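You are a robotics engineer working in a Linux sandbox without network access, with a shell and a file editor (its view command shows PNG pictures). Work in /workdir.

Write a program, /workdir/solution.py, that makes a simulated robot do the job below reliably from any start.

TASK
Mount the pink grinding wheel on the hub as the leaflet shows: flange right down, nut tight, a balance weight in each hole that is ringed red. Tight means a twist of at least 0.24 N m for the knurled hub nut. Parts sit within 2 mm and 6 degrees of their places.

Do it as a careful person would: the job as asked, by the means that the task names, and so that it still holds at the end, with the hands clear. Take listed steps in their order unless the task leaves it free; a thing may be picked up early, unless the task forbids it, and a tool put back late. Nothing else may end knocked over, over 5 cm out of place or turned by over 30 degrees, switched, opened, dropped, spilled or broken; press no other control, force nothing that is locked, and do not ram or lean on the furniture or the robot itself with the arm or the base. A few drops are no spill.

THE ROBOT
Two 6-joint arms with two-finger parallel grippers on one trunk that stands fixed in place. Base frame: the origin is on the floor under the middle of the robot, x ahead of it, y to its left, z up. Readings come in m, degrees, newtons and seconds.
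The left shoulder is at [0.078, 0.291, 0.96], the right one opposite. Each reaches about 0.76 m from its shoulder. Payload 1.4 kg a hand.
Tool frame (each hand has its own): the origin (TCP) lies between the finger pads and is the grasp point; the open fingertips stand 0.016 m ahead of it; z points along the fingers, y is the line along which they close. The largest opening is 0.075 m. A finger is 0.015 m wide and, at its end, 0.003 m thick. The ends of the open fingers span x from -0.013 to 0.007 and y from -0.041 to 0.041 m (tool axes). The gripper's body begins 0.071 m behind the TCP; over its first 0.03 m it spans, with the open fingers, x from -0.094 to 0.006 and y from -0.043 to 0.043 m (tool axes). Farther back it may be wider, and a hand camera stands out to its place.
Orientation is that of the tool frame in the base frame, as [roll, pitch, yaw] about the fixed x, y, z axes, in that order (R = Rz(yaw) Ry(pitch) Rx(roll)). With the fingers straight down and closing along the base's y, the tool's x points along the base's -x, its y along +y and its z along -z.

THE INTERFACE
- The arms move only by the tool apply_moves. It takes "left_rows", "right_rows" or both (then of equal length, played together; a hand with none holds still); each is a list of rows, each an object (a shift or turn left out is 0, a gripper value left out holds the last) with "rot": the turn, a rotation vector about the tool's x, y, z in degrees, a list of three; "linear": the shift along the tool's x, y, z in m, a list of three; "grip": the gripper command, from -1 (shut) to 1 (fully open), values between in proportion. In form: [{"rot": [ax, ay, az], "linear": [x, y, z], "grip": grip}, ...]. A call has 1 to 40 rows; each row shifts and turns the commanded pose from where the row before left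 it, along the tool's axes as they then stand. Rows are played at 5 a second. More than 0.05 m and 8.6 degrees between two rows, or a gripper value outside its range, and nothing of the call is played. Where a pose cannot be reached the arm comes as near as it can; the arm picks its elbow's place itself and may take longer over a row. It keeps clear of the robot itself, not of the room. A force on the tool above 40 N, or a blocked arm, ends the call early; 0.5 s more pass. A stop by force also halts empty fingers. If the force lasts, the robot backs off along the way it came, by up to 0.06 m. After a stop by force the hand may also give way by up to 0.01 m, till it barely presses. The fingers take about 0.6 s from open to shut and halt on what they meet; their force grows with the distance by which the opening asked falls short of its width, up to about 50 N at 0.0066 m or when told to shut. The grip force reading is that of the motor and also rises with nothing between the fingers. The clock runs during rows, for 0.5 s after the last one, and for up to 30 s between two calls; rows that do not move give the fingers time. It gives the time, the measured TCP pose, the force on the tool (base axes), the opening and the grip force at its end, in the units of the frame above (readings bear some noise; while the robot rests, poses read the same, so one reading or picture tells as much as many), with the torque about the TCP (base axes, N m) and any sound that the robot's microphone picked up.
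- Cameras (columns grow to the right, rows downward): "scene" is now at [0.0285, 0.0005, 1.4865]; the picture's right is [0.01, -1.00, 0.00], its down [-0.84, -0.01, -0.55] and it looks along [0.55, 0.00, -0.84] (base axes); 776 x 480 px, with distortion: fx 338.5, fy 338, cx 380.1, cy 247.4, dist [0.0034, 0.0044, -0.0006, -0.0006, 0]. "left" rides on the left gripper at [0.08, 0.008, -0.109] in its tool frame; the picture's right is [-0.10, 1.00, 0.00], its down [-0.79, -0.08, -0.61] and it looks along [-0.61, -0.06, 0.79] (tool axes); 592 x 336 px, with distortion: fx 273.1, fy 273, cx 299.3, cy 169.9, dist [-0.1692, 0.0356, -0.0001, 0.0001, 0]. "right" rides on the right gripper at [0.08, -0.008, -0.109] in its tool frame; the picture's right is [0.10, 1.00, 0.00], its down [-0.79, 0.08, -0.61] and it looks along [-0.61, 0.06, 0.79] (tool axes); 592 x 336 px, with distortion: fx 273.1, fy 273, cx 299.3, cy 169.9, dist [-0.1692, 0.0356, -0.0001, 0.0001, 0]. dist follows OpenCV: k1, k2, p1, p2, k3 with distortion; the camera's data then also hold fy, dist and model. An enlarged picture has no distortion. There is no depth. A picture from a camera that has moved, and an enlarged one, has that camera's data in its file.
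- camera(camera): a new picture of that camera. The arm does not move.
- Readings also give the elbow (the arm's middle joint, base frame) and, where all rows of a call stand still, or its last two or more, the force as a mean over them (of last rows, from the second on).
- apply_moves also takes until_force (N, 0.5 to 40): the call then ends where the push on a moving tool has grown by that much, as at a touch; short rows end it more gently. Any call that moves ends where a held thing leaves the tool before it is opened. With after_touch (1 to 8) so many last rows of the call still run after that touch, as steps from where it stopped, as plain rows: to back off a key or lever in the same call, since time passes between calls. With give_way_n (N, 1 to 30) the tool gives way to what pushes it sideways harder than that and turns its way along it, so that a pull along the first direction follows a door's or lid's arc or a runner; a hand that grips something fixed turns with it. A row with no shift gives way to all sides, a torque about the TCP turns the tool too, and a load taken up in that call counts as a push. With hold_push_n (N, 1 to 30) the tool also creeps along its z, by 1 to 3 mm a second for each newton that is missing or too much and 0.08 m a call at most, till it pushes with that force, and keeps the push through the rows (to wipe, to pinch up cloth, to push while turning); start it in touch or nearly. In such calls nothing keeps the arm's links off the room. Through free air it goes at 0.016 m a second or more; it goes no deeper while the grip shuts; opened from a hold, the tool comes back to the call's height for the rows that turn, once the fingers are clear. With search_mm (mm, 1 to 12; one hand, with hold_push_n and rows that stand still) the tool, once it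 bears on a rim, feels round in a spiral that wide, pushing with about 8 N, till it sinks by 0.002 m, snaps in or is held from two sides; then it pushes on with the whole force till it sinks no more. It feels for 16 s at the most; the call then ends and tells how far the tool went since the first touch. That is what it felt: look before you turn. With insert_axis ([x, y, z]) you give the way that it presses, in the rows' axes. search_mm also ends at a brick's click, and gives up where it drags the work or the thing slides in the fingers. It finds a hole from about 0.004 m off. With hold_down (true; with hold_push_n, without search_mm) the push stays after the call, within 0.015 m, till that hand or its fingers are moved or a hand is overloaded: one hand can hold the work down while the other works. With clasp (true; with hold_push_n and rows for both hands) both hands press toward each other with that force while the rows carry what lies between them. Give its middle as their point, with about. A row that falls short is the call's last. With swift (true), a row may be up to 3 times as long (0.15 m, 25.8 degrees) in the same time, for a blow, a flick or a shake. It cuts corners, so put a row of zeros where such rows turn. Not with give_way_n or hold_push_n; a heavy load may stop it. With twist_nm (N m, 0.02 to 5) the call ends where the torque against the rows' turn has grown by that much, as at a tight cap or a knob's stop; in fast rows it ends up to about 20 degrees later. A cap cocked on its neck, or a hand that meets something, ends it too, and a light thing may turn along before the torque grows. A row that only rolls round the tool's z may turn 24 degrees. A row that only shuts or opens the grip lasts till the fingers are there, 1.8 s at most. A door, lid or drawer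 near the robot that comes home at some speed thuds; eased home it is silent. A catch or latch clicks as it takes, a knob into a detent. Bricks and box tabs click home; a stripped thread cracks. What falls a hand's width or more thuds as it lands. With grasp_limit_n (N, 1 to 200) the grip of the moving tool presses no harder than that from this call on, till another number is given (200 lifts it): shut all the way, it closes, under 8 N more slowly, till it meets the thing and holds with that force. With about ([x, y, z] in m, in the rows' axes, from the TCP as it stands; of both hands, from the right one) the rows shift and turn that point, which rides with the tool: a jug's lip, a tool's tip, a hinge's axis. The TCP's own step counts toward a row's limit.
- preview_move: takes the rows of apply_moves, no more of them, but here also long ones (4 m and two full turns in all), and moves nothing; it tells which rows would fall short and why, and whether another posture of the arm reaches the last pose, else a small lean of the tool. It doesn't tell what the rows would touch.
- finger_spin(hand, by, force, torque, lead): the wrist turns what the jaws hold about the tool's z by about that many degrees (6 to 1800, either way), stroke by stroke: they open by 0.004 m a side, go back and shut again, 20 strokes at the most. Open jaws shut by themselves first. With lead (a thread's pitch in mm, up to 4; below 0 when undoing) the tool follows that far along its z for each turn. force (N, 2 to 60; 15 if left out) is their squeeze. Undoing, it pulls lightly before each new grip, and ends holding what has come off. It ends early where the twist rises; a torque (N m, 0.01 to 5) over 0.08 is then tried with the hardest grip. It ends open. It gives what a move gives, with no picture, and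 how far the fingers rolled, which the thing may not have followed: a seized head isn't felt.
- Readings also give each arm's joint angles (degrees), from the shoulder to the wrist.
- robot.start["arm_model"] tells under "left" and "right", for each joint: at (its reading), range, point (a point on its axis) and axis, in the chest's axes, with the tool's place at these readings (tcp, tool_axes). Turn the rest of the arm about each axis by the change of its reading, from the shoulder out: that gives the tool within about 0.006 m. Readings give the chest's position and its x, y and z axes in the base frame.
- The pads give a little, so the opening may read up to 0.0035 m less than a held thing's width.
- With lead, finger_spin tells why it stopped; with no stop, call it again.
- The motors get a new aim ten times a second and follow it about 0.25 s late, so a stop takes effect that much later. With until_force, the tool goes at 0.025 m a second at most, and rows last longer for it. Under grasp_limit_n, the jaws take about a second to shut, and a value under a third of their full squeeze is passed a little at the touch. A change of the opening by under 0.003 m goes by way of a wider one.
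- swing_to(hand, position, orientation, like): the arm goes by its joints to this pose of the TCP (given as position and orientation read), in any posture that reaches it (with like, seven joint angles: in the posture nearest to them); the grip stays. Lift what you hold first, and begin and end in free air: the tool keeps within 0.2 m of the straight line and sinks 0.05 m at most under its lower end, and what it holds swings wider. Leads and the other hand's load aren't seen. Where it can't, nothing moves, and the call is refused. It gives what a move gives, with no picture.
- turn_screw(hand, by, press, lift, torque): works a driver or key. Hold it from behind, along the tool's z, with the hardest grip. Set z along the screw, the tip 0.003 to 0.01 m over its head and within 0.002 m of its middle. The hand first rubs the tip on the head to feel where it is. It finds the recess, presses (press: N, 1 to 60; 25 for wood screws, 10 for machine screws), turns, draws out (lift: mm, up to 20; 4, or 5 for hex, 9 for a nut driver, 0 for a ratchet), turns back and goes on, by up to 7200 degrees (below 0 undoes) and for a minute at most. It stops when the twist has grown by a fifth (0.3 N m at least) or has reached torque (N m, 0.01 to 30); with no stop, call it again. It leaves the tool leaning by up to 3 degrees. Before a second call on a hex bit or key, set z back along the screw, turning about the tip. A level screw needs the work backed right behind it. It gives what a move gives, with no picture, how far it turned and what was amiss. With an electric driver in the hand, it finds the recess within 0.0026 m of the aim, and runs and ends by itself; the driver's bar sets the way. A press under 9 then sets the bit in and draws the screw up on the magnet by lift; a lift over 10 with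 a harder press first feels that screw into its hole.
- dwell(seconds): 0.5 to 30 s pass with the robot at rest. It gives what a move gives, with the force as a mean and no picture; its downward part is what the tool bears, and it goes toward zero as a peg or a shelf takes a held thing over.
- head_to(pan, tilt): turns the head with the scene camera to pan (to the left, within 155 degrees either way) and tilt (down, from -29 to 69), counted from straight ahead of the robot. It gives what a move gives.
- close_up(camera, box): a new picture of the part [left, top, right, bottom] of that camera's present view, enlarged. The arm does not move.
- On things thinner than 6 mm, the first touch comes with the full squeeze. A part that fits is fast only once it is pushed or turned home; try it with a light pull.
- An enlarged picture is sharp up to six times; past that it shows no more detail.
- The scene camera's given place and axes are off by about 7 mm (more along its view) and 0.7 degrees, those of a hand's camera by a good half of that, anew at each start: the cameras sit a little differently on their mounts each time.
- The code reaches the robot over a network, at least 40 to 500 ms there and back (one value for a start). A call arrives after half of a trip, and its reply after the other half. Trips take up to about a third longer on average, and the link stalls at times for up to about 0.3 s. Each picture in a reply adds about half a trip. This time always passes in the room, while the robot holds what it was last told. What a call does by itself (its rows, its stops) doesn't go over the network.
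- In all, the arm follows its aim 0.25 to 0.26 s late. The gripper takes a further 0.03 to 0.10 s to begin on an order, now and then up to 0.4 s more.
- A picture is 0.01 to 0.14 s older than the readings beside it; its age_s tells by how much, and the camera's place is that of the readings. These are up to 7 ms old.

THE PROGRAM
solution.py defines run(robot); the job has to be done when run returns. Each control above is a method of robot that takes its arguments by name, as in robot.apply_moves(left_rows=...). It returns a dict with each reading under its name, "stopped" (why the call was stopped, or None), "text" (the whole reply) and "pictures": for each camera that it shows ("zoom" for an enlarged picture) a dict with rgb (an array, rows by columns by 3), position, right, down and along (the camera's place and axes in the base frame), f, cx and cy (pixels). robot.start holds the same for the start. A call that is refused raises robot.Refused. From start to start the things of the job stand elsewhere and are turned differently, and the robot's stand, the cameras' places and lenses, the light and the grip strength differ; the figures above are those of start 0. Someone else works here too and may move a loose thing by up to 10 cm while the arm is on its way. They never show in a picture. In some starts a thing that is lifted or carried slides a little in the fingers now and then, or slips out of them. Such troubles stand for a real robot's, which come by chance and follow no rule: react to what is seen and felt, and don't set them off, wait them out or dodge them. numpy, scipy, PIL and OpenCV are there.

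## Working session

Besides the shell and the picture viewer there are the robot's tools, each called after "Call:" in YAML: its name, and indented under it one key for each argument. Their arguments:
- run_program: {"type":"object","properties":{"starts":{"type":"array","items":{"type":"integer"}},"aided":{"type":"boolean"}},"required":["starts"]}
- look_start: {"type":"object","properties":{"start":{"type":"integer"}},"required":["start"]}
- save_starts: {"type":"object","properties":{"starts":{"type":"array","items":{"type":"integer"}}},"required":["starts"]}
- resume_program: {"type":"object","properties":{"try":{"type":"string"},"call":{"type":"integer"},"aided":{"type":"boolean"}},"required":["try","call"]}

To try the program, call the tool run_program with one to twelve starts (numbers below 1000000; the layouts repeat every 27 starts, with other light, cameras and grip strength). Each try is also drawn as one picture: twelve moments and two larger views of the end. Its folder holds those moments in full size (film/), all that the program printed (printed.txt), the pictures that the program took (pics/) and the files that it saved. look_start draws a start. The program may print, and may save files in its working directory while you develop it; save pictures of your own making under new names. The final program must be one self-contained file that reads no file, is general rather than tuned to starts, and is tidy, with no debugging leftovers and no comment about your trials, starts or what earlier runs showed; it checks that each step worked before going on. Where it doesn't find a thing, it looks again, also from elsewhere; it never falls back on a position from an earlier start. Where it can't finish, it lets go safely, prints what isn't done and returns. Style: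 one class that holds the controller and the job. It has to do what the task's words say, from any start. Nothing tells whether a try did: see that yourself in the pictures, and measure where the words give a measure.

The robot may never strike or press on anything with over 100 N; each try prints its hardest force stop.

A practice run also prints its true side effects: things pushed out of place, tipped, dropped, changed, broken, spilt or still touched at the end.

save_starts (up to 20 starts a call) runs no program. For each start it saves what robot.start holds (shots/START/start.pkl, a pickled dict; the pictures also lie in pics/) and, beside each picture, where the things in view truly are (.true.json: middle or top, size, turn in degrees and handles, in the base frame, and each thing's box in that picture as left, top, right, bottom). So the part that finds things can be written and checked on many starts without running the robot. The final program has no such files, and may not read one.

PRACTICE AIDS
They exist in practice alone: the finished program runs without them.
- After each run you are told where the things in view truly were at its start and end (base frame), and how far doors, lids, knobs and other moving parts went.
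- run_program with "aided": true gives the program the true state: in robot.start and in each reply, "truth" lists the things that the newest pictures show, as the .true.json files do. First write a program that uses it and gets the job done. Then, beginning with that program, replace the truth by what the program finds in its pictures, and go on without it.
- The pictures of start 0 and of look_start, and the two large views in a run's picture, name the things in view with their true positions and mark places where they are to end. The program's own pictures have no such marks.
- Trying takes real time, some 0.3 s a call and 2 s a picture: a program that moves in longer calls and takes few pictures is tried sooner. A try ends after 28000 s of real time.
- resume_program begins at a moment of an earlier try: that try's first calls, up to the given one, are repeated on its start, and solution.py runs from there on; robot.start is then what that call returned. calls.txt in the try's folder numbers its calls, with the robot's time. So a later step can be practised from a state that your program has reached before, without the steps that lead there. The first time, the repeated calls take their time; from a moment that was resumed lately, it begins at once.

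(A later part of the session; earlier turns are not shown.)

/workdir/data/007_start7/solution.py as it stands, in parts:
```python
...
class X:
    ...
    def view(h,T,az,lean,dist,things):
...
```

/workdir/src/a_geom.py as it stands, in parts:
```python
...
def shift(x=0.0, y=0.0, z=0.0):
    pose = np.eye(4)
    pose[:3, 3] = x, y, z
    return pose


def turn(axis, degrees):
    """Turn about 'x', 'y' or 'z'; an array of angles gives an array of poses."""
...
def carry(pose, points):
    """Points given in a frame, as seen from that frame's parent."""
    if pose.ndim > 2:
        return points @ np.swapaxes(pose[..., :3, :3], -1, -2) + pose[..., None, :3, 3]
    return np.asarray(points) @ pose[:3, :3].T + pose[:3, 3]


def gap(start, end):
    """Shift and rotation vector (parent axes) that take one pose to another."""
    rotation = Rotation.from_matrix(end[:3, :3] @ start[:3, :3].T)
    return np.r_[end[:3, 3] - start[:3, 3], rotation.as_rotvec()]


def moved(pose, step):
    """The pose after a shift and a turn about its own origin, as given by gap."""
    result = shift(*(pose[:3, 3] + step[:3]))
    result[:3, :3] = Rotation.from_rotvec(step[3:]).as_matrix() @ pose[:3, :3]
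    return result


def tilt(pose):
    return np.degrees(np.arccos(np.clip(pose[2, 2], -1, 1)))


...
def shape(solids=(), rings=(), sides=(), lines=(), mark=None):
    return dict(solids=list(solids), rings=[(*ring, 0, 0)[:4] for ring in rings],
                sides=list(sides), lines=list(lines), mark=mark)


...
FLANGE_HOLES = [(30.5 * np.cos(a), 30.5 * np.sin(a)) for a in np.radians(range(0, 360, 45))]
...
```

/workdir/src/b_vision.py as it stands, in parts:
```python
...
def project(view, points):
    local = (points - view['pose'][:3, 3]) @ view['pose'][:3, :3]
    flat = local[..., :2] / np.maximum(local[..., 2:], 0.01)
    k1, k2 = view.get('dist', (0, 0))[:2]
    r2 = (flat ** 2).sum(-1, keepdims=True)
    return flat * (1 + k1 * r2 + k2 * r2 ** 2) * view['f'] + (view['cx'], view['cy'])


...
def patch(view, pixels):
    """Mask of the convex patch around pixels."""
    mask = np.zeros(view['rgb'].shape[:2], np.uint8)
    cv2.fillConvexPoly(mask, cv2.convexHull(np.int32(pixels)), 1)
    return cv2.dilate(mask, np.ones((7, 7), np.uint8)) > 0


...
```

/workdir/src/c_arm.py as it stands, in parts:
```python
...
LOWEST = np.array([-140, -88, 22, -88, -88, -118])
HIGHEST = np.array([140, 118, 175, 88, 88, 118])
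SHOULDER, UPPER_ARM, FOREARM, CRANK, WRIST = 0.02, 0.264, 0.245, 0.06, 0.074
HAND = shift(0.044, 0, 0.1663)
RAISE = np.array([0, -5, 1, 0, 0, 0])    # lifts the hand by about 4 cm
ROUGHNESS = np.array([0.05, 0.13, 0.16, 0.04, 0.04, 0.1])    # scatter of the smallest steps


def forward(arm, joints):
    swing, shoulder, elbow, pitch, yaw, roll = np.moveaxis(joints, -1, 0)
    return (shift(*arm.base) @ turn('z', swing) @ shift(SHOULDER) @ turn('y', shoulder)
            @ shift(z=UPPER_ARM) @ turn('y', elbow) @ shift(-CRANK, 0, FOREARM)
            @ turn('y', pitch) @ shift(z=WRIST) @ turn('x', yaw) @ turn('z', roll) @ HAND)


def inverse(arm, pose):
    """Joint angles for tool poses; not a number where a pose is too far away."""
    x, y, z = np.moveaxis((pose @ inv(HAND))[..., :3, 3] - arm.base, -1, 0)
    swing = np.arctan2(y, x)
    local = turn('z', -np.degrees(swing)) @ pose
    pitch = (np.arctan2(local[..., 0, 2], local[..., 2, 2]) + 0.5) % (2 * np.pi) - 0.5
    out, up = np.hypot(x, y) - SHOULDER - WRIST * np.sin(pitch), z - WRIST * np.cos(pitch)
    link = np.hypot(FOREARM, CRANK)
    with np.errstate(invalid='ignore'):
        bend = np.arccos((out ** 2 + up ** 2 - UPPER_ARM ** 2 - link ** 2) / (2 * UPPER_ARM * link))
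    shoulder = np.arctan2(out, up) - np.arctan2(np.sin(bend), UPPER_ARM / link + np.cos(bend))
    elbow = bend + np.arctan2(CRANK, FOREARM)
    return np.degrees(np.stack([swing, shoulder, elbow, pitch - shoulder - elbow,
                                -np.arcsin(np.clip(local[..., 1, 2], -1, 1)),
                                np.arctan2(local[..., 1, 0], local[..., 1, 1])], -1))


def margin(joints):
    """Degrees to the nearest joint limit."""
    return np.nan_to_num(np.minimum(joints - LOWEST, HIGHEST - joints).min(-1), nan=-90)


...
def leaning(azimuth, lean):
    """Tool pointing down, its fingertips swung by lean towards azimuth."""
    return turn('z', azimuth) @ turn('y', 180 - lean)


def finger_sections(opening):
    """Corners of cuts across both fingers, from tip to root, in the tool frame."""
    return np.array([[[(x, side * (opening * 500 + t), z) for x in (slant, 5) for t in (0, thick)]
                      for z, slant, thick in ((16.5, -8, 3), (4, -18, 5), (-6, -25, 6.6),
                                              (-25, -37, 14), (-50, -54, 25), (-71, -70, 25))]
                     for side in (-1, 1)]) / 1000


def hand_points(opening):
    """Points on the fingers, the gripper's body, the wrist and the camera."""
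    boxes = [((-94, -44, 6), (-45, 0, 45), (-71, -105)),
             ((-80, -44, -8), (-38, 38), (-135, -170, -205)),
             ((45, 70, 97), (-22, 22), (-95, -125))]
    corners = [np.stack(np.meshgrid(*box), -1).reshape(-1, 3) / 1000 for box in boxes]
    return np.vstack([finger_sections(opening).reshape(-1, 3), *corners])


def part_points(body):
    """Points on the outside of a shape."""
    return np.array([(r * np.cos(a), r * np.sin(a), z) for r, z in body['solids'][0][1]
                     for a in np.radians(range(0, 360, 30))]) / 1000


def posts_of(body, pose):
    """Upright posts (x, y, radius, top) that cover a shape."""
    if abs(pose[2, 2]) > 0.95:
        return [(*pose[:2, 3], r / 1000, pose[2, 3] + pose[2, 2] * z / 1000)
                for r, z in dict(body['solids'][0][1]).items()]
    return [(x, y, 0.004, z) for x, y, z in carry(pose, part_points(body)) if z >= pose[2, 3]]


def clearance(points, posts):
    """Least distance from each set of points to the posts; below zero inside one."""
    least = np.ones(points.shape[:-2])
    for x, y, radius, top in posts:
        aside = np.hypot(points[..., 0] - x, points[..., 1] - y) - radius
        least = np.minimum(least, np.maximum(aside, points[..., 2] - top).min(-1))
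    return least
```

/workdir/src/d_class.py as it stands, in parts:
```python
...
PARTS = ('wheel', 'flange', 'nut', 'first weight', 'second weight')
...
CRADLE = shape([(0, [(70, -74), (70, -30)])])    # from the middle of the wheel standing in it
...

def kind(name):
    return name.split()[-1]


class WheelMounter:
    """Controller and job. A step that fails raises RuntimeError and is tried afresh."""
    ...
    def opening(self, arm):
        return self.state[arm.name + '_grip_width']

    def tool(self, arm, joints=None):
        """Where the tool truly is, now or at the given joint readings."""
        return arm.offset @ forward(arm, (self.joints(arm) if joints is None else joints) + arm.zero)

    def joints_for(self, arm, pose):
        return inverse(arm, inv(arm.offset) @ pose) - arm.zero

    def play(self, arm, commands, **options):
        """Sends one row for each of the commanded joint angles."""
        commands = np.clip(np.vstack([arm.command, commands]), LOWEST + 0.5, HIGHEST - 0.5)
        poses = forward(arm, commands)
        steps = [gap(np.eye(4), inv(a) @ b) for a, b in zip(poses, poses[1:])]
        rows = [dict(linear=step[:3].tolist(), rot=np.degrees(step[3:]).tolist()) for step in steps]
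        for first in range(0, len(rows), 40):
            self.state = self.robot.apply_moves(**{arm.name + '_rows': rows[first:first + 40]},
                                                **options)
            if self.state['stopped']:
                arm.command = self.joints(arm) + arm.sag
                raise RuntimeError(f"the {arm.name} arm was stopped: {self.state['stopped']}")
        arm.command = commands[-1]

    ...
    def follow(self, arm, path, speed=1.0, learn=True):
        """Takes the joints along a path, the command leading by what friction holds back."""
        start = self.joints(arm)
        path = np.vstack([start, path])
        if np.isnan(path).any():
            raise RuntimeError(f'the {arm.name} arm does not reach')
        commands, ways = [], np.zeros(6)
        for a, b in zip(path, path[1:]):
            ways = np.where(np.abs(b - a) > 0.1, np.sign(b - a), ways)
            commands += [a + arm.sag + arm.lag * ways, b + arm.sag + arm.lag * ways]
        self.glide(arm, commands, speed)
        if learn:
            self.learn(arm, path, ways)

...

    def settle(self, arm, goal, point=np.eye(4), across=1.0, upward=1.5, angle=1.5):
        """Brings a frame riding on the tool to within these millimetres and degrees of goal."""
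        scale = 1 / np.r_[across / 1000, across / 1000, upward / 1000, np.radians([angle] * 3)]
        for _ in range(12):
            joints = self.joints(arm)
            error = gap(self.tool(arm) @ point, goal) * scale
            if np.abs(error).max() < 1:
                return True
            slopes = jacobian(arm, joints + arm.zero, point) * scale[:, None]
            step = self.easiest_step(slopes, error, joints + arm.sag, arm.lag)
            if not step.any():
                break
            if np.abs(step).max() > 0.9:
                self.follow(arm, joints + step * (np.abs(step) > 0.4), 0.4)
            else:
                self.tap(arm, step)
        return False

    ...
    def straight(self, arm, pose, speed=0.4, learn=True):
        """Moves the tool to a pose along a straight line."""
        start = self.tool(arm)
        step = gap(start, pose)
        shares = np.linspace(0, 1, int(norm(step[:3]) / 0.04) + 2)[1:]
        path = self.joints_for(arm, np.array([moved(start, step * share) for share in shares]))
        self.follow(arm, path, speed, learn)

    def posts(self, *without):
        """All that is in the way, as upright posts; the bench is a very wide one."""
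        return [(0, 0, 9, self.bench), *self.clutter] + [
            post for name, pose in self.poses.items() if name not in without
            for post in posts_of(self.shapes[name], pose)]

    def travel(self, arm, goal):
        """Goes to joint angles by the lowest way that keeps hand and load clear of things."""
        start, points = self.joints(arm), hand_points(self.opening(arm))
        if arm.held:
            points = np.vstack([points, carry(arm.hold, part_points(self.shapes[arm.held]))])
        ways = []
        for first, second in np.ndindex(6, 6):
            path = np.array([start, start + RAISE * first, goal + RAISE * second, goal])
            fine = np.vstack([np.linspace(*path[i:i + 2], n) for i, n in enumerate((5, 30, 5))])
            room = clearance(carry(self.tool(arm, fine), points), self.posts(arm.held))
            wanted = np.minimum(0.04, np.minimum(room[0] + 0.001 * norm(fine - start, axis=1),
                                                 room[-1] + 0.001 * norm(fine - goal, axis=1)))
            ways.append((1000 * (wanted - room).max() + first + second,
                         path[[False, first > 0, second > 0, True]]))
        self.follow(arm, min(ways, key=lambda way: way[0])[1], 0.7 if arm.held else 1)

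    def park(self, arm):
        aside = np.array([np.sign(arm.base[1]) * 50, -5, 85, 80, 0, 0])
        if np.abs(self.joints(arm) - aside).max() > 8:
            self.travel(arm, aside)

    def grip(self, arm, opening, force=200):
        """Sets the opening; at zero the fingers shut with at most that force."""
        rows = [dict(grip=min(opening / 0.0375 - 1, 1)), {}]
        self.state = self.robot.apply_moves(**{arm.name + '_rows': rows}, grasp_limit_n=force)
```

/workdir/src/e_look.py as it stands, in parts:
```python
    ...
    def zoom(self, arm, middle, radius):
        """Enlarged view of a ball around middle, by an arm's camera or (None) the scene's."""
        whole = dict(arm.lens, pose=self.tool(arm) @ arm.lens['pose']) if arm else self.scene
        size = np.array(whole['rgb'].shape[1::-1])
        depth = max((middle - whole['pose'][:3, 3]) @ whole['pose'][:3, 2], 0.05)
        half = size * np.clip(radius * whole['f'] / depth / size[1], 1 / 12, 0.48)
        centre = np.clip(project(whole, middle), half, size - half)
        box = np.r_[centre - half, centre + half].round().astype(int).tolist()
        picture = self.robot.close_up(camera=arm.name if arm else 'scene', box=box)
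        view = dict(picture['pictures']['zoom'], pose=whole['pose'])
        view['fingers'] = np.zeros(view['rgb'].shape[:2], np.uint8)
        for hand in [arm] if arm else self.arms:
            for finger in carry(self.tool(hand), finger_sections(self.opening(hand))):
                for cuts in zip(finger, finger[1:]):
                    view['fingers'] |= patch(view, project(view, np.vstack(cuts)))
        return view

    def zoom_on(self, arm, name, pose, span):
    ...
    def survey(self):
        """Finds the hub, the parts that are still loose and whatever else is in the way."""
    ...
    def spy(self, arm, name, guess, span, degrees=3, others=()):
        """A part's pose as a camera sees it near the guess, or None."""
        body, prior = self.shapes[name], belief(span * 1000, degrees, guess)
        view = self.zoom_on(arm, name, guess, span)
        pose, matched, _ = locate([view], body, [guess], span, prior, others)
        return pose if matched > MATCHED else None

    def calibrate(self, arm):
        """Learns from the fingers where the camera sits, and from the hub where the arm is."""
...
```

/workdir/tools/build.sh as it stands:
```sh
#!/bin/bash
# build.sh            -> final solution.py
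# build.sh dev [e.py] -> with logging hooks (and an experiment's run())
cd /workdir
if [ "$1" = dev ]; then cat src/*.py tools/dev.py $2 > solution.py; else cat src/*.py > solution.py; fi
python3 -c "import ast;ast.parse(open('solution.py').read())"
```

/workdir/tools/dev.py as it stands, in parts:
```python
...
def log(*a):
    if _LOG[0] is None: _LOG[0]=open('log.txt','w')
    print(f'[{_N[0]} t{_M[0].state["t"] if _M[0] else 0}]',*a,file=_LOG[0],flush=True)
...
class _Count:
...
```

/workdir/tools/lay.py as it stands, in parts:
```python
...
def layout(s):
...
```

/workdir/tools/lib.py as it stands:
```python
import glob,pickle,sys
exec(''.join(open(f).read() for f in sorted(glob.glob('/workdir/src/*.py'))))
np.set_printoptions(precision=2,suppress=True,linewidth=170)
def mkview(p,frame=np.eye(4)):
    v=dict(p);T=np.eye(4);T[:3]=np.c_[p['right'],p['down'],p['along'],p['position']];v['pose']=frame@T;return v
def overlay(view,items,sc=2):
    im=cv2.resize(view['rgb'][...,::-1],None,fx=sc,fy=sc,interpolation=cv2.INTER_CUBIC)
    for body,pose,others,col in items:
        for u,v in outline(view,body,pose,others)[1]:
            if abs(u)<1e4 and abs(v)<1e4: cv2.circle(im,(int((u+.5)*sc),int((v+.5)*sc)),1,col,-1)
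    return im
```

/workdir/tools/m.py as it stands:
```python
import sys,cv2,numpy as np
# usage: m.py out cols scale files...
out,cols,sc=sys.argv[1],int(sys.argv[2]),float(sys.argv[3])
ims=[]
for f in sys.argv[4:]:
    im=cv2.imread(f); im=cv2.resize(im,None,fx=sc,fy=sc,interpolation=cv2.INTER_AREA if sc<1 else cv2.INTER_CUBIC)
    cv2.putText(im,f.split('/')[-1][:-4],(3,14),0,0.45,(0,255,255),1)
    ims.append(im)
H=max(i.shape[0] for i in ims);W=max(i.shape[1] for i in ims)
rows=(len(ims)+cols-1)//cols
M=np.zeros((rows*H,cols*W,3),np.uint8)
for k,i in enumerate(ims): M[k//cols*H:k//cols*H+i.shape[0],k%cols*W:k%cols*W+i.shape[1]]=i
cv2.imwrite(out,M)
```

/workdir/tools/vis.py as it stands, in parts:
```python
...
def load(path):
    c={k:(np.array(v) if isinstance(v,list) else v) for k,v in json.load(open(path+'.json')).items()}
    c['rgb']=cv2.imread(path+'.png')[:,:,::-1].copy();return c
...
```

```bash
cd /workdir; python3 - <<'EOF'
s=open('src/c_arm.py').read()
s=s.replace("0.04, 0.04, 0.1])","0.04, 0.04, 0.5])")
a=s.index("def hand_points");b=s.index("def part_points")
s=s[:a]+'''def hand_pieces(opening):
    """Convex pieces of the fingers, then the gripper's body, the wrist and the camera."""
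    boxes = [((-94, -44, 6), (-45, 0, 45), (-71, -105)),
             ((-80, -44, -8), (-38, 38), (-135, -170, -205)),
             ((45, 70, 97), (-22, 22), (-95, -125))]
    return ([np.vstack(cuts) for finger in finger_sections(opening)
             for cuts in zip(finger, finger[1:])]
            + [np.stack(np.meshgrid(*box), -1).reshape(-1, 3) / 1000 for box in boxes])


def hand_points(opening):
    """Points on the hand and on the line of sight from its camera to the fingertips."""
    sight = np.linspace((0.008, 0, 0), (0.06, 0, -0.08), 9)
    return np.unique(np.vstack([*hand_pieces(opening), sight]), axis=0)


'''+s[b:]
s=s.replace('''def clearance(points, posts):''','''def clearance(points, posts, slack=0):''')
s=s.replace("np.maximum(aside, points[..., 2] - top).min(-1))","(np.maximum(aside, points[..., 2] - top) - slack).min(-1))")
open('src/c_arm.py','w').write(s)
s=open('src/e_look.py').read()
a=s.index("        for hand in [arm] if arm");b=s.index("        return view\n")
s=s[:a]+'''        for hand in [arm] if arm else self.arms:
            for piece in hand_pieces(self.opening(hand))[:-2 if arm else None]:
                view['fingers'] |= patch(view, project(view, carry(self.tool(hand), piece)))
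'''+s[b:]
open('src/e_look.py','w').write(s)
s=open('src/d_class.py').read()
s=s.replace("upward=1.5, angle=1.5):","upward=1.5, angle=2.5):")
s=s.replace('''def kind(name):
    return name.split()[-1]
''','''# Heights above the bench of a part's origin when mounted and when it first meets the hub,
# the width that is gripped and the opening that goes round it.
SEATS = dict(wheel=0.07, flange=0.078, nut=0.1, weight=0.081)
ENTRIES = dict(wheel=0.1253, flange=0.1173, nut=0.1173, weight=0.088)
WIDTHS = dict(wheel=0.016, flange=0.033, nut=0.03, weight=0.012)
OPENINGS = dict(wheel=0.036, flange=0.052, nut=0.048, weight=0.03)


def kind(name):
    return name.split()[-1]


def grasps(name):
    """Tool poses in a part's frame, by turn about the part and by lean; the cost of each lean."""
    turns = np.arange(0, 360, 7.5)[:, None]
    if name == 'wheel':
        leans = np.arange(-45, 46, 7.5)
        rim = (turn('z', turns) @ shift(-0.044) @ turn('z', leans) @ turn('y', 90) @ turn('z', 90)
               @ shift(0.002, 0, -0.0165))
        return np.vstack([rim, turn('x', 180) @ rim]), (leans / 40) ** 2
    leans = np.arange(-50, 101, 5.0)
    height = dict(flange=0.0185, nut=0.011, weight=0.0175)[kind(name)]
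    return (shift(z=height) @ leaning(turns, leans) @ shift(0.002, 0, -0.01),
            ((leans - 15) / 20) ** 2)
''')
open('src/d_class.py','w').write(s)
EOF
cat > src/f_plan.py <<'EOF'
    # ------------------------------------------------------------ planning

    def awkwardness(self, arm, name, poses, rise):
        """Cost of working at tool poses: near joint limits or near other things."""
        stations = np.array([poses, poses @ shift(z=-0.035), shift(z=rise) @ poses])
        joints = np.nan_to_num(self.joints_for(arm, stations), nan=300)
        points = hand_points(OPENINGS[kind(name)])
        slack = np.clip(0.15 * (norm(points, axis=1) - 0.03), 0, 0.015)
        room = clearance(carry(stations, points), self.posts(name), slack).min(0)
        return (np.exp((8 - margin(joints).min(0)) / 3.5) + np.exp((0.005 - room) / 0.002)
                + (joints[0, ..., 4] / 70) ** 2 + (joints[0, ..., 5] / 120) ** 2)

    def plan(self, name, start, end, keyed):
        """Cheapest way to carry a part: cost, arm, grasp, and the part's pose at the end.

        Unless keyed, the part may end at any turn about its axis.
        """
        options, lean_costs = grasps(name)
        plans = []
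        for arm in self.arms:
            taking = self.awkwardness(arm, name, start @ options, 0.05)
            giving = self.awkwardness(arm, name, end @ options, 0.05)
            costs = taking + lean_costs + (giving if keyed else giving.min(0))
            i, j = np.unravel_index(costs.argmin(), costs.shape)
            last = options[i if keyed else giving[:, j].argmin(), j]
            plans.append((costs[i, j], arm, options[i, j], end @ last @ inv(options[i, j])))
        return min(plans, key=lambda plan: plan[0])

    def seat(self, name):
        if kind(name) == 'weight':
            x, y = self.ringed[PARTS.index(name) - 3]
            return self.poses['flange'] @ shift(x / 1000, y / 1000, SEATS['weight'] - SEATS['flange'])
        return self.poses['hub'] @ shift(z=SEATS[name])

EOF
cat > tools/plan_test.py <<'EOF'
exec(open('/workdir/tools/lib.py').read())
sys.path.insert(0,'/workdir/tools');from lay import layout
def make(s):
    L=layout(s);m=WheelMounter(SimpleNamespace(start=pickle.load(open(f'/workdir/shots/{s}/start.pkl','rb'))));m.bench=.74
    at=lambda c:shift(c[0],c[1],.74)
    m.poses={'hub':at(L['hub'])@turn('z',L['block_yaw']-90),'wheel':shift(*L['wheel'])@turn('z',L['wheel_yaw']+90)@turn('y',90),'flange':at(L['flange'])@turn('z',L['flange_yaw']-90),'nut':at(L['nut'])}
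    for n,w in zip(PARTS[3:],L['weights']): m.poses[n]=at(w)
    m.clutter=[(x,y,.028,.784) for x,y,_ in carry(m.poses['wheel'],[(0,y,0) for y in(-.05,-.017,.017,.05)])]+[(L['block'][0],L['block'][1]+d,.026,.762) for d in(-.025,0,.025)]
    x0=max(L['hub'][0]+.13,L['flange'][0]+.08,L['wheel'][0]+.1)
    m.clutter+=[(x0+.025+h/3,L['hub'][1]+y,.03,.78+h) for y in np.arange(-.2,.3,.04) for h in(0,.08,.16,.24)]
    m.ringed=[FLANGE_HOLES[3],FLANGE_HOLES[6]]
    return m
if __name__=='__main__':
  for s in range(27):
    try: m=make(s)
    except KeyError as e: print(s,'missing',e);continue
    out=[]
    for n in PARTS:
        if n not in m.poses: continue
        c,a,G,E=m.plan(n,m.poses[n],m.seat(n),n=='flange')
        q1,q2=m.joints_for(a,m.poses[n]@G),m.joints_for(a,E@G)
        out.append('%s %s c%-5.3g m%3d/%3d '%(kind(n)[:2],a.name[0],c,margin(q1),margin(q2))+(str(q2[3:].astype(int)) if n=='wheel' else 'l%d'%(180-tilt(G))))
        m.poses[n]=m.seat(n)
    print(s,' | '.join(out))
EOF
time python3 tools/plan_test.py
```

```text
0 wh l c20.8  m 36/  2 [-85 -76  90] | fl l c1.99e+27 m-90/-31 l50 | nu l c6.04  m 67/ 51 l25 | we l c17.9  m 58/ 29 l20 | we l c10.1  m 17/ 63 l40
1 wh r c1.87  m 16/ 27 [-60  53 -90] | fl r c2.35e+04 m -4/-14 l50 | nu l c4.97  m 65/ 28 l15 | we l c18    m 46/ 28 l20 | we l c5.13  m 49/ 26 l20
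2 wh r c2.74  m 35/ 12 [-75  63  89] | fl l c7.21e+04 m 15/ 63 l54 | nu l c5.26  m 60/ 32 l20 | we l c32.5  m 16/ 31 l25 | we r c148   m 65/ 20 l45
3 wh r c6.32  m 35/  8 [-48  79 -89] | fl l c1.64  m 24/ 47 l15 | nu l c4.13  m 41/ 29 l5 | we l c5.53  m 22/ 20 l0 | we l c7.21  m 30/ 56 l30
4 wh l c6.87  m 34/  8 [-76 -79  90] | fl r c2.67  m 40/ 34 l30 | nu l c4.82  m 65/ 30 l15 | we l c17.9  m 64/ 29 l20 | we l c6     m 29/ 42 l25
5 wh l c11.1  m 31/  3 [-84  78 -89] | fl r c2.64  m 55/ 34 l30 | nu r c6.51  m 73/ 25 l25 | we l c17.9  m 57/ 29 l20 | we l c4.12  m 29/ 26 l15
6 wh l c7.93  m 26/  5 [-82 -71  90] | fl r c2.31  m 30/ 39 l30 | nu l c4.84  m 65/ 30 l15 | we l c17.9  m 38/ 29 l20 | we l c11.4  m 13/ 60 l45
7 wh l c5.46  m 34/  8 [-79 -79  90] | fl r c2.49  m 39/ 35 l30 | nu l c5.98  m 61/ 51 l25 | we l c18.6  m 18/ 29 l20 | we l c23.1  m 23/ 60 l45
8 wh r c3.58  m 31/ 11 [-76  74 -89] | fl l c1.99e+27 m-90/-27 l50 | nu r c5.35  m 66/ 30 l20 | we r c18.9  m 36/ 18 l35 | we r c28.7  m 29/  0 l24
9 wh r c3.17  m 21/ 14 [-73  69 -89] | fl l c1.99e+27 m-90/-31 l50 | nu l c4.96  m 21/ 30 l15 | we l c17.9  m 46/ 29 l20 | we l c6.29  m 19/ 42 l25
10 wh l c3.97  m 39/ 10 [-66 -77  90] | fl r c11.6  m  6/ 10 l0 | nu r c4.82  m 64/ 30 l15 | we r c11    m 63/ 24 l15 | we r c13.7  m 59/ 22 l15
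11 wh l c188   m 29/ -9 [-97  79 -89] | fl r c3.22  m 36/ 35 l40 | nu l c4.13  m 45/ 29 l5 | we l c4.16  m 37/ 20 l0 | we l c3.41  m 41/ 34 l10
12 wh r c573   m 18/ 12 [-75  69 -89] | fl r c2.71  m 58/ 31 l30 | nu l c4.82  m 62/ 30 l15 | we l c17.9  m 66/ 29 l20 | we l c15.2  m 18/ 63 l40
13 wh r c2.06  m 41/ 17 [-70  63 -90] | fl l c2.44  m 33/ 64 l30 | nu l c4.12  m 59/ 29 l5 | we l c4.16  m 43/ 20 l0 | we l c3.41  m 40/ 34 l10
14 wh r c4.41  m 36/ 14 [-73 -73  90] | fl r c2.51  m 20/ 48 l30 | nu r c5.31  m 69/ 30 l20 | we r c18.8  m 27/ 18 l35 | we l c8.15  m 28/ 64 l35
15 wh l c321   m 32/ -7 [-95 -84  90] | fl l c5.51  m 26/ 15 l35 | nu l c5.05  m 49/ 25 l5 | we l c4.16  m 42/ 20 l0 | we l c4.66  m 18/ 38 l15
16 wh l c12.3  m 36/  8 [-79 -71  90] | fl r c2.68  m 51/ 34 l30 | nu l c4.85  m 58/ 30 l15 | we l c17.9  m 38/ 29 l20 | we l c12.8  m 21/ 63 l40
17 wh l c61.5  m 10/ -2 [-90 -83  90] | fl l c30.9  m 19/  8 l40 | nu l c5.25  m 27/ 48 l20 | we l c5.99  m 48/ 25 l10 | we l c3.7   m 36/ 26 l10
18 wh l c15.2  m 38/  4 [-83 -71  90] | fl r c2.26  m 40/ 41 l30 | nu l c5.08  m 47/ 30 l15 | we l c17.9  m 40/ 29 l20 | we l c8.15  m 19/ 53 l30
19 wh r c78.9  m 15/  3 [-84  44 -90] | fl r c2.66  m 49/ 32 l35 | nu l c4.13  m 47/ 29 l5 | we l c4.16  m 31/ 20 l0 | we l c4.23  m 25/ 38 l15
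20 wh l c6.32  m 28/  8 [-76 -79  90] | fl r c1.61e+03 m 42/ 21 l50 | nu l c4.83  m 64/ 30 l15 | we l c18.2  m 34/ 29 l20 | we l c4.14  m 26/ 27 l15
21 wh r c2.22  m 33/ 23 [-64  51 -90] | fl l c146   m 24/  3 l40 | nu l c4.77  m 55/ 38 l15 | we l c1.7e+03 m  5/ 23 l10 | we l c238   m 23/ 50 l50
22 wh l c22.7  m 23/ -1 [-89 -84  90] | fl l c2.26  m 37/ 68 l30 | nu l c4.75  m 58/ 29 l10 | we l c6.01  m 46/ 25 l10 | we l c3.52  m 40/ 26 l10
23 wh l c449   m 28/-11 [-99 -77  90] | fl l c3.18  m 28/ 26 l30 | nu l c4.12  m 42/ 29 l5 | we l c4.15  m 39/ 20 l0 | we l c5.03  m 24/ 44 l20
24 wh r c1.89  m 56/ 16 [-71  50 -90] | fl l c1.99e+27 m-90/-40 l50 | nu l c5.26  m 57/ 32 l20 | we l c30.3  m 56/ 30 l25 | we l c8.35  m 21/ 56 l35
25 wh r c3.35  m 27/ 13 [-74  69 -89] | fl r c2.27  m 29/ 41 l30 | nu l c4.86  m 31/ 30 l15 | we l c17.9  m 42/ 29 l20 | we l c14.5  m 27/ 60 l45
26 wh l c19.6  m 33/  4 [-79  83  89] | fl l c50.8  m 17/ 41 l40 | nu l c5.26  m 68/ 32 l20 | we l c30.3  m 55/ 31 l25 | we l c5.18  m 40/ 25 l20
real	4m10.178s
user	4m6.162s
sys	0m2.045s
```

```bash
cd /workdir; python3 - <<'EOF'
s=open('src/c_arm.py').read()
a=s.index("def forward(");b=s.index("def inverse(")
s=s[:a]+'''def forearm_end(arm, joints):
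    return (shift(*arm.base) @ turn('z', joints[..., 0]) @ shift(SHOULDER)
            @ turn('y', joints[..., 1]) @ shift(z=UPPER_ARM)
            @ turn('y', joints[..., 2]) @ shift(-CRANK, 0, FOREARM))


def forward(arm, joints):
    return (forearm_end(arm, joints) @ turn('y', joints[..., 3]) @ shift(z=WRIST)
            @ turn('x', joints[..., 4]) @ turn('z', joints[..., 5]) @ HAND)


'''+s[b:]
a=s.index("    least = np.ones(points");b=s.index("    return least")
s=s[:a]+'''    least = np.full(points.shape[:-2], 0.05)
    low, high = points.reshape(-1, 3).min(0) - 0.1, points.reshape(-1, 3).max(0) + 0.1
    xs, ys, zs = np.moveaxis(points, -1, 0).astype(np.float32, order='C')
    for x, y, radius, top in np.float32(posts):
        if low[0] - radius < x < high[0] + radius and low[2] < top:
            aside = np.sqrt((xs - x) ** 2 + (ys - y) ** 2) - radius
            least = np.minimum(least, (np.maximum(aside, zs - top) - np.float32(slack)).min(-1))
'''+s[b:]
s=s.replace("RAISE =","FOREARM_POINTS = np.linspace((0, 0, 0), (0, 0, -0.12), 4)    # within 4.5 cm of these\nRAISE =")
open('src/c_arm.py','w').write(s)
s=open('src/f_plan.py').read()
a=s.index("        stations = np.array");b=s.index("    def plan(")
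s=s[:a]+'''        stations = np.array([poses, poses @ shift(z=-0.035), shift(z=rise) @ poses])
        joints = self.joints_for(arm, stations)
        spare = margin(joints).min(0)
        costs, near = np.exp((8 - spare) / 3.5), spare > -15
        if near.any():
            points = hand_points(OPENINGS[kind(name)])
            slack = np.clip(0.15 * (norm(points, axis=1) - 0.04), 0, 0.012)
            room = self.room(arm, joints[:, near], points, name, slack).min(0)
            costs[near] += (np.exp((0.004 - room) / 0.002)
                            + ((joints[0, near, 4:] / (70, 120)) ** 2).sum(1))
        return costs

'''+s[b:]
open('src/f_plan.py','w').write(s)
s=open('src/d_class.py').read()
a=s.index("    def posts(");b=s.index("    def travel(")
s=s[:a]+'''    def room(self, arm, joints, points, without, slack=0):
        """How far the forearm and points riding on the tool stay from all things but one."""
        posts = [(0, 0, 9, self.bench), *self.clutter]
        for name in self.poses.keys() - {without}:
            posts += posts_of(self.shapes[name], self.poses[name])
        forearm = carry(arm.offset @ forearm_end(arm, joints + arm.zero), FOREARM_POINTS)
        return np.minimum(clearance(carry(self.tool(arm, joints), points), posts, slack),
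                          clearance(forearm, posts, 0.045))

'''+s[b:]
s=s.replace("room = clearance(carry(self.tool(arm, fine), points), self.posts(arm.held))","room = self.room(arm, fine, points, arm.held)")
s=s.replace('''    def play(self''','''    def nearest_joints(self, arm, pose):
        """Joint angles for a pose; at a joint's limit, its position counts before its turn."""
        low, high = LOWEST - arm.sag + arm.lag + 1, HIGHEST - arm.sag - arm.lag - 1
        joints, point = self.joints_for(arm, pose), arm.hold if arm.held else np.eye(4)
        if ((low < joints) & (joints < high)).all():
            return joints
        joints = np.clip(self.joints(arm) if np.isnan(joints).any() else joints, low, high)
        return least_squares(
            lambda x: gap(self.tool(arm, x) @ point, pose @ point) * (50, 50, 50, 1, 1, 0.5),
            joints, bounds=(low, high)).x

    def play(self''')
s=s.replace("path = self.joints_for(arm, np.array([moved(start, step * share) for share in shares]))","path = [self.nearest_joints(arm, moved(start, step * share)) for share in shares]")
s=s.replace('''        if np.isnan(path).any():
            raise RuntimeError(f'the {arm.name} arm does not reach')
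''','')
open('src/d_class.py','w').write(s)
EOF
cat > src/g_handle.py <<'EOF'
    # ------------------------------------------------------------ handling

    def look_again(self, arm, name, span):
        """Updates a loose part's pose from the hand's camera."""
        pose = self.poses[name]
        others = [(CRADLE, shift(*pose[:3, 3]))] if name == 'wheel' and tilt(pose) > 45 else []
        pose = self.spy(arm, name, pose, span, 1.5, others)
        if pose is None:
            raise RuntimeError(f'the {name} is not where it was')
        self.poses[name] = pose
        return pose

    def pick(self, arm, name, grasp):
        for other in self.arms:
            if other is not arm:
                self.park(other)
        self.grip(arm, 0.075)
        short = grasp @ shift(z=-0.035)
        self.travel(arm, self.nearest_joints(arm, shift(z=0.02) @ self.poses[name] @ short))
        pose = self.look_again(arm, name, 0.02)
        self.grip(arm, OPENINGS[kind(name)])
        self.straight(arm, pose @ short)
        self.settle(arm, pose @ short, across=2.5, upward=5)
        pose = self.look_again(arm, name, 0.006)
        self.straight(arm, pose @ grasp @ shift(z=-0.001))
        for _ in range(2):
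            pose = self.look_again(arm, name, 0.004)
            self.settle(arm, pose @ grasp, across=1.5 if name == 'wheel' else 0.7)
        self.grip(arm, 0)
        if abs(self.opening(arm) + 0.0015 - WIDTHS[kind(name)]) > 0.003:
            raise RuntimeError(f'the fingers missed the {name}')
        arm.held, arm.hold = name, inv(self.tool(arm)) @ pose
        above = shift(z=0.055) @ self.tool(arm)
        arm.doubt[:, 0, 0] += 4 if name == 'wheel' else 0.1
        self.straight(arm, above)
        self.straight(arm, above)

EOF
cat >> tools/dev.py <<'EOF'
def checkpoint(m,tag):
    pickle.dump({k:v for k,v in m.__dict__.items() if k not in('robot','state')},open(f'cp_{tag}.pkl','wb'));log('CHECKPOINT',tag)
def restore(robot,path,n=0):
    m=WheelMounter.__new__(WheelMounter);m.__dict__=pickle.load(open(path,'rb'));m.robot=_Count(robot);m.state=robot.start;_M[0]=m;_N[0]=n;return m
def truth(m,cam='scene',names=('wheel','flange','nut','weight')):
    r=m.robot.camera(camera=cam);t=r.get('truth') or []
    t=t['things'] if isinstance(t,dict) else t
    for x in t:
        if x['name'].split()[-1] in names: log('TRUTH',x['name'],x['centre'],'yaw',x['yaw'],'tilt',x['tilt'])
EOF
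cat > /tmp/e.py <<'EOF'
KEEP=True
def run(robot):
    m=WheelMounter(robot);m.survey()
    for a in m.arms:
        m.calibrate(a);m.park(a)
    checkpoint(m,'cal')
    c,a,G,E=m.plan('wheel',m.poses['wheel'],m.seat('wheel'),False);log(c,a.name)
    m.pick(a,'wheel',G);truth(m,a.name,['wheel']);log('hold',m.tool(a)@a.hold)
    m.spy(a,'wheel',m.tool(a)@a.hold,.005)
    T=shift(z=.09)@E@G
    m.travel(a,m.nearest_joints(a,shift(z=.04)@T));m.straight(a,T);m.straight(a,T);truth(m,a.name,['wheel']);log('hold',m.tool(a)@a.hold)
    checkpoint(m,'over')
    m.spy(a,'wheel',m.tool(a)@a.hold,.01,5);m.spy(None,'wheel',m.tool(a)@a.hold,.02,5);m.spy(a,'hub',m.poses['hub'],.02,3)
EOF
tools/build.sh dev /tmp/e.py
```

```text
(no output)
```

Call:
run_program:
  starts: [0,9]
  aided: true

```text
start 0: the program ran to its end; ended at 72 s after 62 calls; force stops 0; side effects: new wheel is still touched; picture: runs/016_start0/film.png
truly, at the start (base frame, m): pink grinding wheel middle [0.454, 0.209, 0.814], turned -65.0 degrees; wheel flange middle [0.591, -0.06, 0.751], turned 71.0 degrees; balance weight middle [0.373, -0.084, 0.751], turned -16.0 degrees; balance weight middle [0.503, -0.178, 0.751], turned -109.0 degrees; knurled hub nut middle [0.41, 0.051, 0.748], turned -154.0 degrees; small beech block middle [0.442, -0.16, 0.751], turned -90.0 degrees; wheel cradle middle [0.454, 0.209, 0.762], turned -65.0 degrees
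truly, at the end (base frame, m): pink grinding wheel middle [0.523, 0.042, 0.89], turned -67.0 degrees; wheel flange middle [0.591, -0.06, 0.751], turned 71.0 degrees; balance weight middle [0.503, -0.178, 0.751], turned -109.0 degrees; knurled hub nut middle [0.41, 0.051, 0.748], turned -154.0 degrees; wheel cradle middle [0.455, 0.21, 0.762], turned -67.0 degrees; small beech block middle [0.442, -0.16, 0.751], turned -90.0 degrees; leaflet middle [0.811, 0.049, 0.873], turned -83.0 degrees

start 9: the program crashed; ended at 67 s after 43 calls; force stops 0; side effects: none; picture: runs/016_start9/film.png
truly, at the start (base frame, m): pink grinding wheel middle [0.529, 0.245, 0.814], turned -116.0 degrees; wheel flange middle [0.596, -0.147, 0.751], turned 77.0 degrees; balance weight middle [0.36, -0.128, 0.751], turned 48.0 degrees; balance weight middle [0.382, -0.191, 0.751], turned -119.0 degrees; knurled hub nut middle [0.454, -0.071, 0.748], turned -172.0 degrees; small beech block middle [0.442, -0.16, 0.751], turned -90.0 degrees; wheel cradle middle [0.529, 0.245, 0.762], turned -116.0 degrees
truly, at the end (base frame, m): pink grinding wheel middle [0.525, 0.244, 0.814], turned -116.0 degrees; wheel flange middle [0.596, -0.147, 0.751], turned 77.0 degrees; balance weight middle [0.36, -0.128, 0.751], turned 48.0 degrees; balance weight middle [0.382, -0.191, 0.751], turned -119.0 degrees; knurled hub nut middle [0.454, -0.071, 0.748], turned -172.0 degrees; wheel cradle middle [0.526, 0.246, 0.762], turned -116.0 degrees; bronze cage cover middle [0.602, 0.525, 0.757], turned -90.0 degrees; ribbed beech block middle [0.602, 0.525, 0.747], turned -90.0 degrees; leaflet middle [0.823, -0.014, 0.873], turned -99.0 degrees; steel roller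 middle [0.588, 0.624, 0.761], turned -90.0 degrees; small beech block middle [0.442, -0.16, 0.751], turned -90.0 degrees; steel roller middle [0.636, 0.624, 0.761], turned -90.0 degrees
Traceback (most recent call last):
  File "solution.py", line 993, in run
    m.pick(a,'wheel',G);truth(m,a.name,['wheel']);log('hold',m.tool(a)@a.hold)
    ~~~~~~^^^^^^^^^^^^^
  File "solution.py", line 966, in g
    r=f(self,*a,**k)
  File "solution.py", line 919, in pick
    self.straight(arm, above)
    ~~~~~~~~~~~~~^^^^^^^^^^^^
  File "solution.py", line 657, in straight
    self.follow(arm, path, speed, learn)
    ~~~~~~~~~~~^^^^^^^^^^^^^^^^^^^^^^^^^
  File "solution.py", line 966, in g
    r=f(self,*a,**k)
  File "solution.py", line 590, in follow
    self.glide(arm, commands, speed)
    ~~~~~~~~~~^^^^^^^^^^^^^^^^^^^^^^
  File "solution.py", line 580, in glide
    self.play(arm, np.transpose([np.interp(marks, way, joint) for joint in fine.T]))
    ~~~~~~~~~^^^^^^^^^^^^^^^^^^^^^^^^^^^^^^^^^^^^^^^^^^^^^^^^^^^^^^^^^^^^^^^^^^^^^^^
  File "solution.py", line 568, in play
    raise RuntimeError(f"the {arm.name} arm was stopped: {self.state['stopped']}")
RuntimeError: the left arm was stopped: stopped in row 1 (left hand): the held thing left the tool; the commanded pose is now the measured one
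```

```bash
cd /workdir; for d in $(ls -d runs/*|tail -2); do sed -n '/CHECKPOINT cal/,$p' $d/log.txt | grep -v " tap " | cut -c1-190; done
```

```text
[32 t37.0] CHECKPOINT cal
[32 t37.0] 10.96739614270474 left
[32 t37.0] PICK ['left', 'wheel']
[33 t38.0]   grip (0.075,) 0.0749 0.0
[34 t42.2]     follow l 1 [-16.  31.  80.  67.  -3.  51.] err [-0.45 -0.21  0.9  -0.07 -0.26 -0.38] sag [-0.   0.4 -0.5  0.3  0.1  0. ] lag [0.2 1.1 1.5 1.4 1.4 1.6]
[35 t42.2]   fit wheel q 0.79 d [-6.4  7.9 10.7 -0.3  0.7 -0.9] at [447.5 210.7 813.2] tilt 90.9
[36 t43.6]   grip (0.036,) 0.0361 0.1
[37 t44.7]     follow l 1 [-15.  31.  83.  65.  -2.  54.] err [-0.46  0.49  0.6   0.22  0.15  0.52] sag [ 0.2  0.3 -0.8  0.2  0.1 -0.2] lag [0.4 1.2 1.2 1.5 1.3 1.5]
[39 t47.3]     follow l 1 [-14.  31.  83.  65.  -2.  54.] err [ 0.14  0.81 -0.11  0.02 -0.04 -0.05] sag [ 0.2  0.1 -0.8  0.2  0.1 -0.2] lag [0.4 1.3 1.2 1.5 1.3 1.5]
[39 t47.3]   settle True 2 calls, left [ 1.8 -1.7  4.7 -0.2 -0.8  0.5]
[40 t47.3]   fit wheel q 0.53 d [-0.3 -0.  -1.   0.2 -0.4 -0.3] at [447.2 210.7 812.2] tilt 90.5
[41 t48.9]     follow l 1 [-15.  32.  88.  58.  -2.  53.] err [ 0.04  0.23 -0.71  0.88 -0.2  -0.81] sag [ 0.2  0.  -0.5 -0.1  0.2  0.2] lag [0.4 1.2 1.5 1.8 1.2 1.1]
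[42 t48.9]   fit wheel q 0.63 d [-2.1  2.8  0.7 -0.4  0.9 -0.7] at [445.1 213.5 812.9] tilt 91.4
[43 t50.2]     follow l 1 [-15.  32.  88.  58.  -2.  54.] err [ 0.04 -0.19  0.13 -0.7   0.15 -0.05] sag [ 0.2  0.  -0.5 -0.1  0.2  0.2] lag [0.4 1.2 1.5 1.8 1.2 1.1]
[47 t55.7]   settle True 5 calls, left [-1.1 -0.6  1.  -0.6  0.  -0.5]
[48 t55.7]   fit wheel q 0.59 d [-0.2  3.4  1.4 -0.1  0.3 -0.1] at [444.9 216.9 814.2] tilt 91.7
[50 t58.5]   settle True 2 calls, left [-0.7 -0.9  0.7 -0.8  0.2 -0.2]
[51 t59.7]   grip (0,) 0.0157 50.0
[52 t61.6]     follow l 2 [-14.  31.  80.  69.  -2.  55.] err [ 0.08  1.52  0.8  -0.83 -0.05  0.04] sag [ 0.2 -1.4 -1.3  0.7  0.2  0.2] lag [0.4 1.3 1.5 1.8 1.2 1.1]
[53 t62.6]     follow l 1 [-14.  30.  79.  71.  -2.  55.] err [ 0.05  0.27 -0.59  0.81 -0.02  0.04] sag [ 0.2 -1.6 -1.   0.3  0.2  0.2] lag [0.4 1.3 1.4 1.7 1.2 1.1]
[54 t62.6] TRUTH pink grinding wheel [0.454, 0.211, 0.868] yaw -67.0 tilt 88
[54 t62.6] hold [[-0.04 -0.38  0.92  0.44]
 [-0.01  0.92  0.38  0.22]
 [-1.    0.   -0.04  0.87]
 [ 0.    0.    0.    1.  ]]
[55 t62.6]   fit wheel q 0.67 d [ 3.4  6.2  4.5 -0.1  0.2  0.3] at [447.2 223.7 874.6] tilt 92.3
[56 t69.0]     follow l 2 [-55.  45. 113. -64. -79.  91.] err [ 0.03 -0.65  0.24  5.24  1.3  -0.06] sag [ 0.2 -1.3 -1.1 -2.2 -1.1  0.3] lag [0.4 1.6 1.3 3.  1.2 1.1]
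[57 t70.6]     follow l 1 [-55.  53. 110. -76. -81.  91.] err [ 0.04  0.25 -0.35 -0.14 -1.36  0.42] sag [ 0.2 -1.4 -1.  -2.2 -0.4  0.3] lag [0.4 1.5 1.1 2.9 0.9 1.1]
[58 t71.9]     follow l 1 [-55.  53. 111. -74. -81.  91.] err [ 0.11  0.33 -0.15  1.58 -1.09  0.34] sag [ 0.2 -1.4 -1.  -2.9 -0.   0.3] lag [0.4 1.5 1.1 2.2 1.3 1.1]
[59 t71.9] TRUTH pink grinding wheel [0.522, 0.042, 0.89] yaw -66.0 tilt 177
[59 t71.9] hold [[ 0.92 -0.39  0.03  0.5 ]
 [ 0.39  0.92 -0.03  0.05]
 [-0.01  0.04  1.    0.89]
 [ 0.    0.    0.    1.  ]]
[59 t71.9] CHECKPOINT over
[60 t71.9]   fit wheel q 0.64 d [ -1.1 -12.3   0.5   0.    2.5   0.1] at [497.6  32.9 885.5] tilt 4.6
[61 t71.9]   fit wheel q 0.83 d [ 23.2 -10.6  -4.3   0.4   0.3  -0. ] at [521.8  34.6 880.7] tilt 3.1
[62 t71.9]   fit hub q 0.82 d [-6.4 -0.4  2.7 -0.7 -0.2 -0.4] at [493.4  42.  733.4] tilt 0.8
[29 t46.4] CHECKPOINT cal
[29 t46.4] 5.631396588561391 left
[29 t46.4] PICK ['left', 'wheel']
[30 t47.7]   grip (0.075,) 0.0752 0.0
[31 t51.8]     follow l 2 [-17.  43.  61.  71. -30. -81.] err [-0.37 -0.04  0.29 -0.34  0.34 -0.49] sag [ 0.1 -0.1  0.2 -0.  -0.   0.4] lag [0.2 1.1 1.  1.3 1.3 1.1]
[32 t51.8]   fit wheel q 0.69 d [-0.4  2.6  4.7 -0.2 -0.4 -0.5] at [535.5 232.9 817.1] tilt 90.5
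[33 t53.9]   grip (0.036,) 0.0359 0.1
[34 t55.5]     follow l 1 [-16.  42.  66.  67. -30. -79.] err [-0.09  1.04 -0.32  0.35  0.24  0.58] sag [ 0.1 -0.4  0.3 -0.2 -0.1  0.1] lag [0.2 1.4 1.2 1.4 1.2 0.8]
[35 t57.1]   settle True 1 calls, left [-1.6  1.   0.9 -0.2 -0.   0.7]
[36 t57.1]   fit wheel q 0.75 d [-1.7 -2.1  2.8  0.1  0.2  0.3] at [533.7 230.8 819.9] tilt 90.3
[37 t59.4]     follow l 1 [-14.  43.  70.  61. -30. -77.] err [ 0.11 -0.48  0.72 -0.19  0.1   0.47] sag [ 0.1 -0.2  0.1 -0.1 -0.2 -0.1] lag [0.2 1.6 0.9 1.4 1.1 0.7]
[38 t59.4]   fit wheel q 0.68 d [-2.5 -1.7 -0.   0.1  0.1 -0.6] at [531.2 229.1 819.9] tilt 90.2
[39 t61.6]   settle True 1 calls, left [-0.8 -0.4 -0.9  0.8  0.  -0.2]
[40 t61.6]   fit wheel q 0.70 d [ 2.   0.8 -0.1  0.   0.   0. ] at [533.2 230.  819.8] tilt 90.1
[40 t61.6]   settle True 0 calls, left [ 1.2  0.4 -1.   0.8  0.1 -0.1]
[41 t63.6]   grip (0,) 0.0157 50.6
[42 t65.8]     follow l 2 [-14.  41.  60.  71. -29. -78.] err [ 0.06 -0.15  0.62 -0.65  0.14  0.05] sag [ 0.1 -0.1 -0.6  0.5 -0.2 -0.1] lag [0.2 1.6 1.  1.4 1.1 0.7]
[43 t65.8] TEXT apply_moves ['stopped in row 1 (left hand): the held thing left the tool; the commanded pose is now the measured one']
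```

```bash
cd /workdir; python3 tools/m.py /tmp/a.png 3 0.8 runs/016_start0/fit00{35,40,42,48,55,60,62}*.jpg runs/016_start9/fit00{36,40}*.jpg; python3 tools/m.py /tmp/b.png 2 1 runs/016_start0/fit0061*.jpg runs/016_start0/pics/059_left.png
```

```text
[ WARN:0@0.009] global loadsave.cpp:275 findDecoder imread_('runs/016_start0/pics/059_left.png'): can't open/read file: check file path/integrity
Traceback (most recent call last):
  File "/workdir/tools/m.py", line 6, in <module>
    im=cv2.imread(f); im=cv2.resize(im,None,fx=sc,fy=sc,interpolation=cv2.INTER_AREA if sc<1 else cv2.INTER_CUBIC)
                         ~~~~~~~~~~^^^^^^^^^^^^^^^^^^^^^^^^^^^^^^^^^^^^^^^^^^^^^^^^^^^^^^^^^^^^^^^^^^^^^^^^^^^^^^^
cv2.error: OpenCV(4.12.0) /io/opencv/modules/imgproc/src/resize.cpp:4208: error: (-215:Assertion failed) !ssize.empty() in function 'resize'
```

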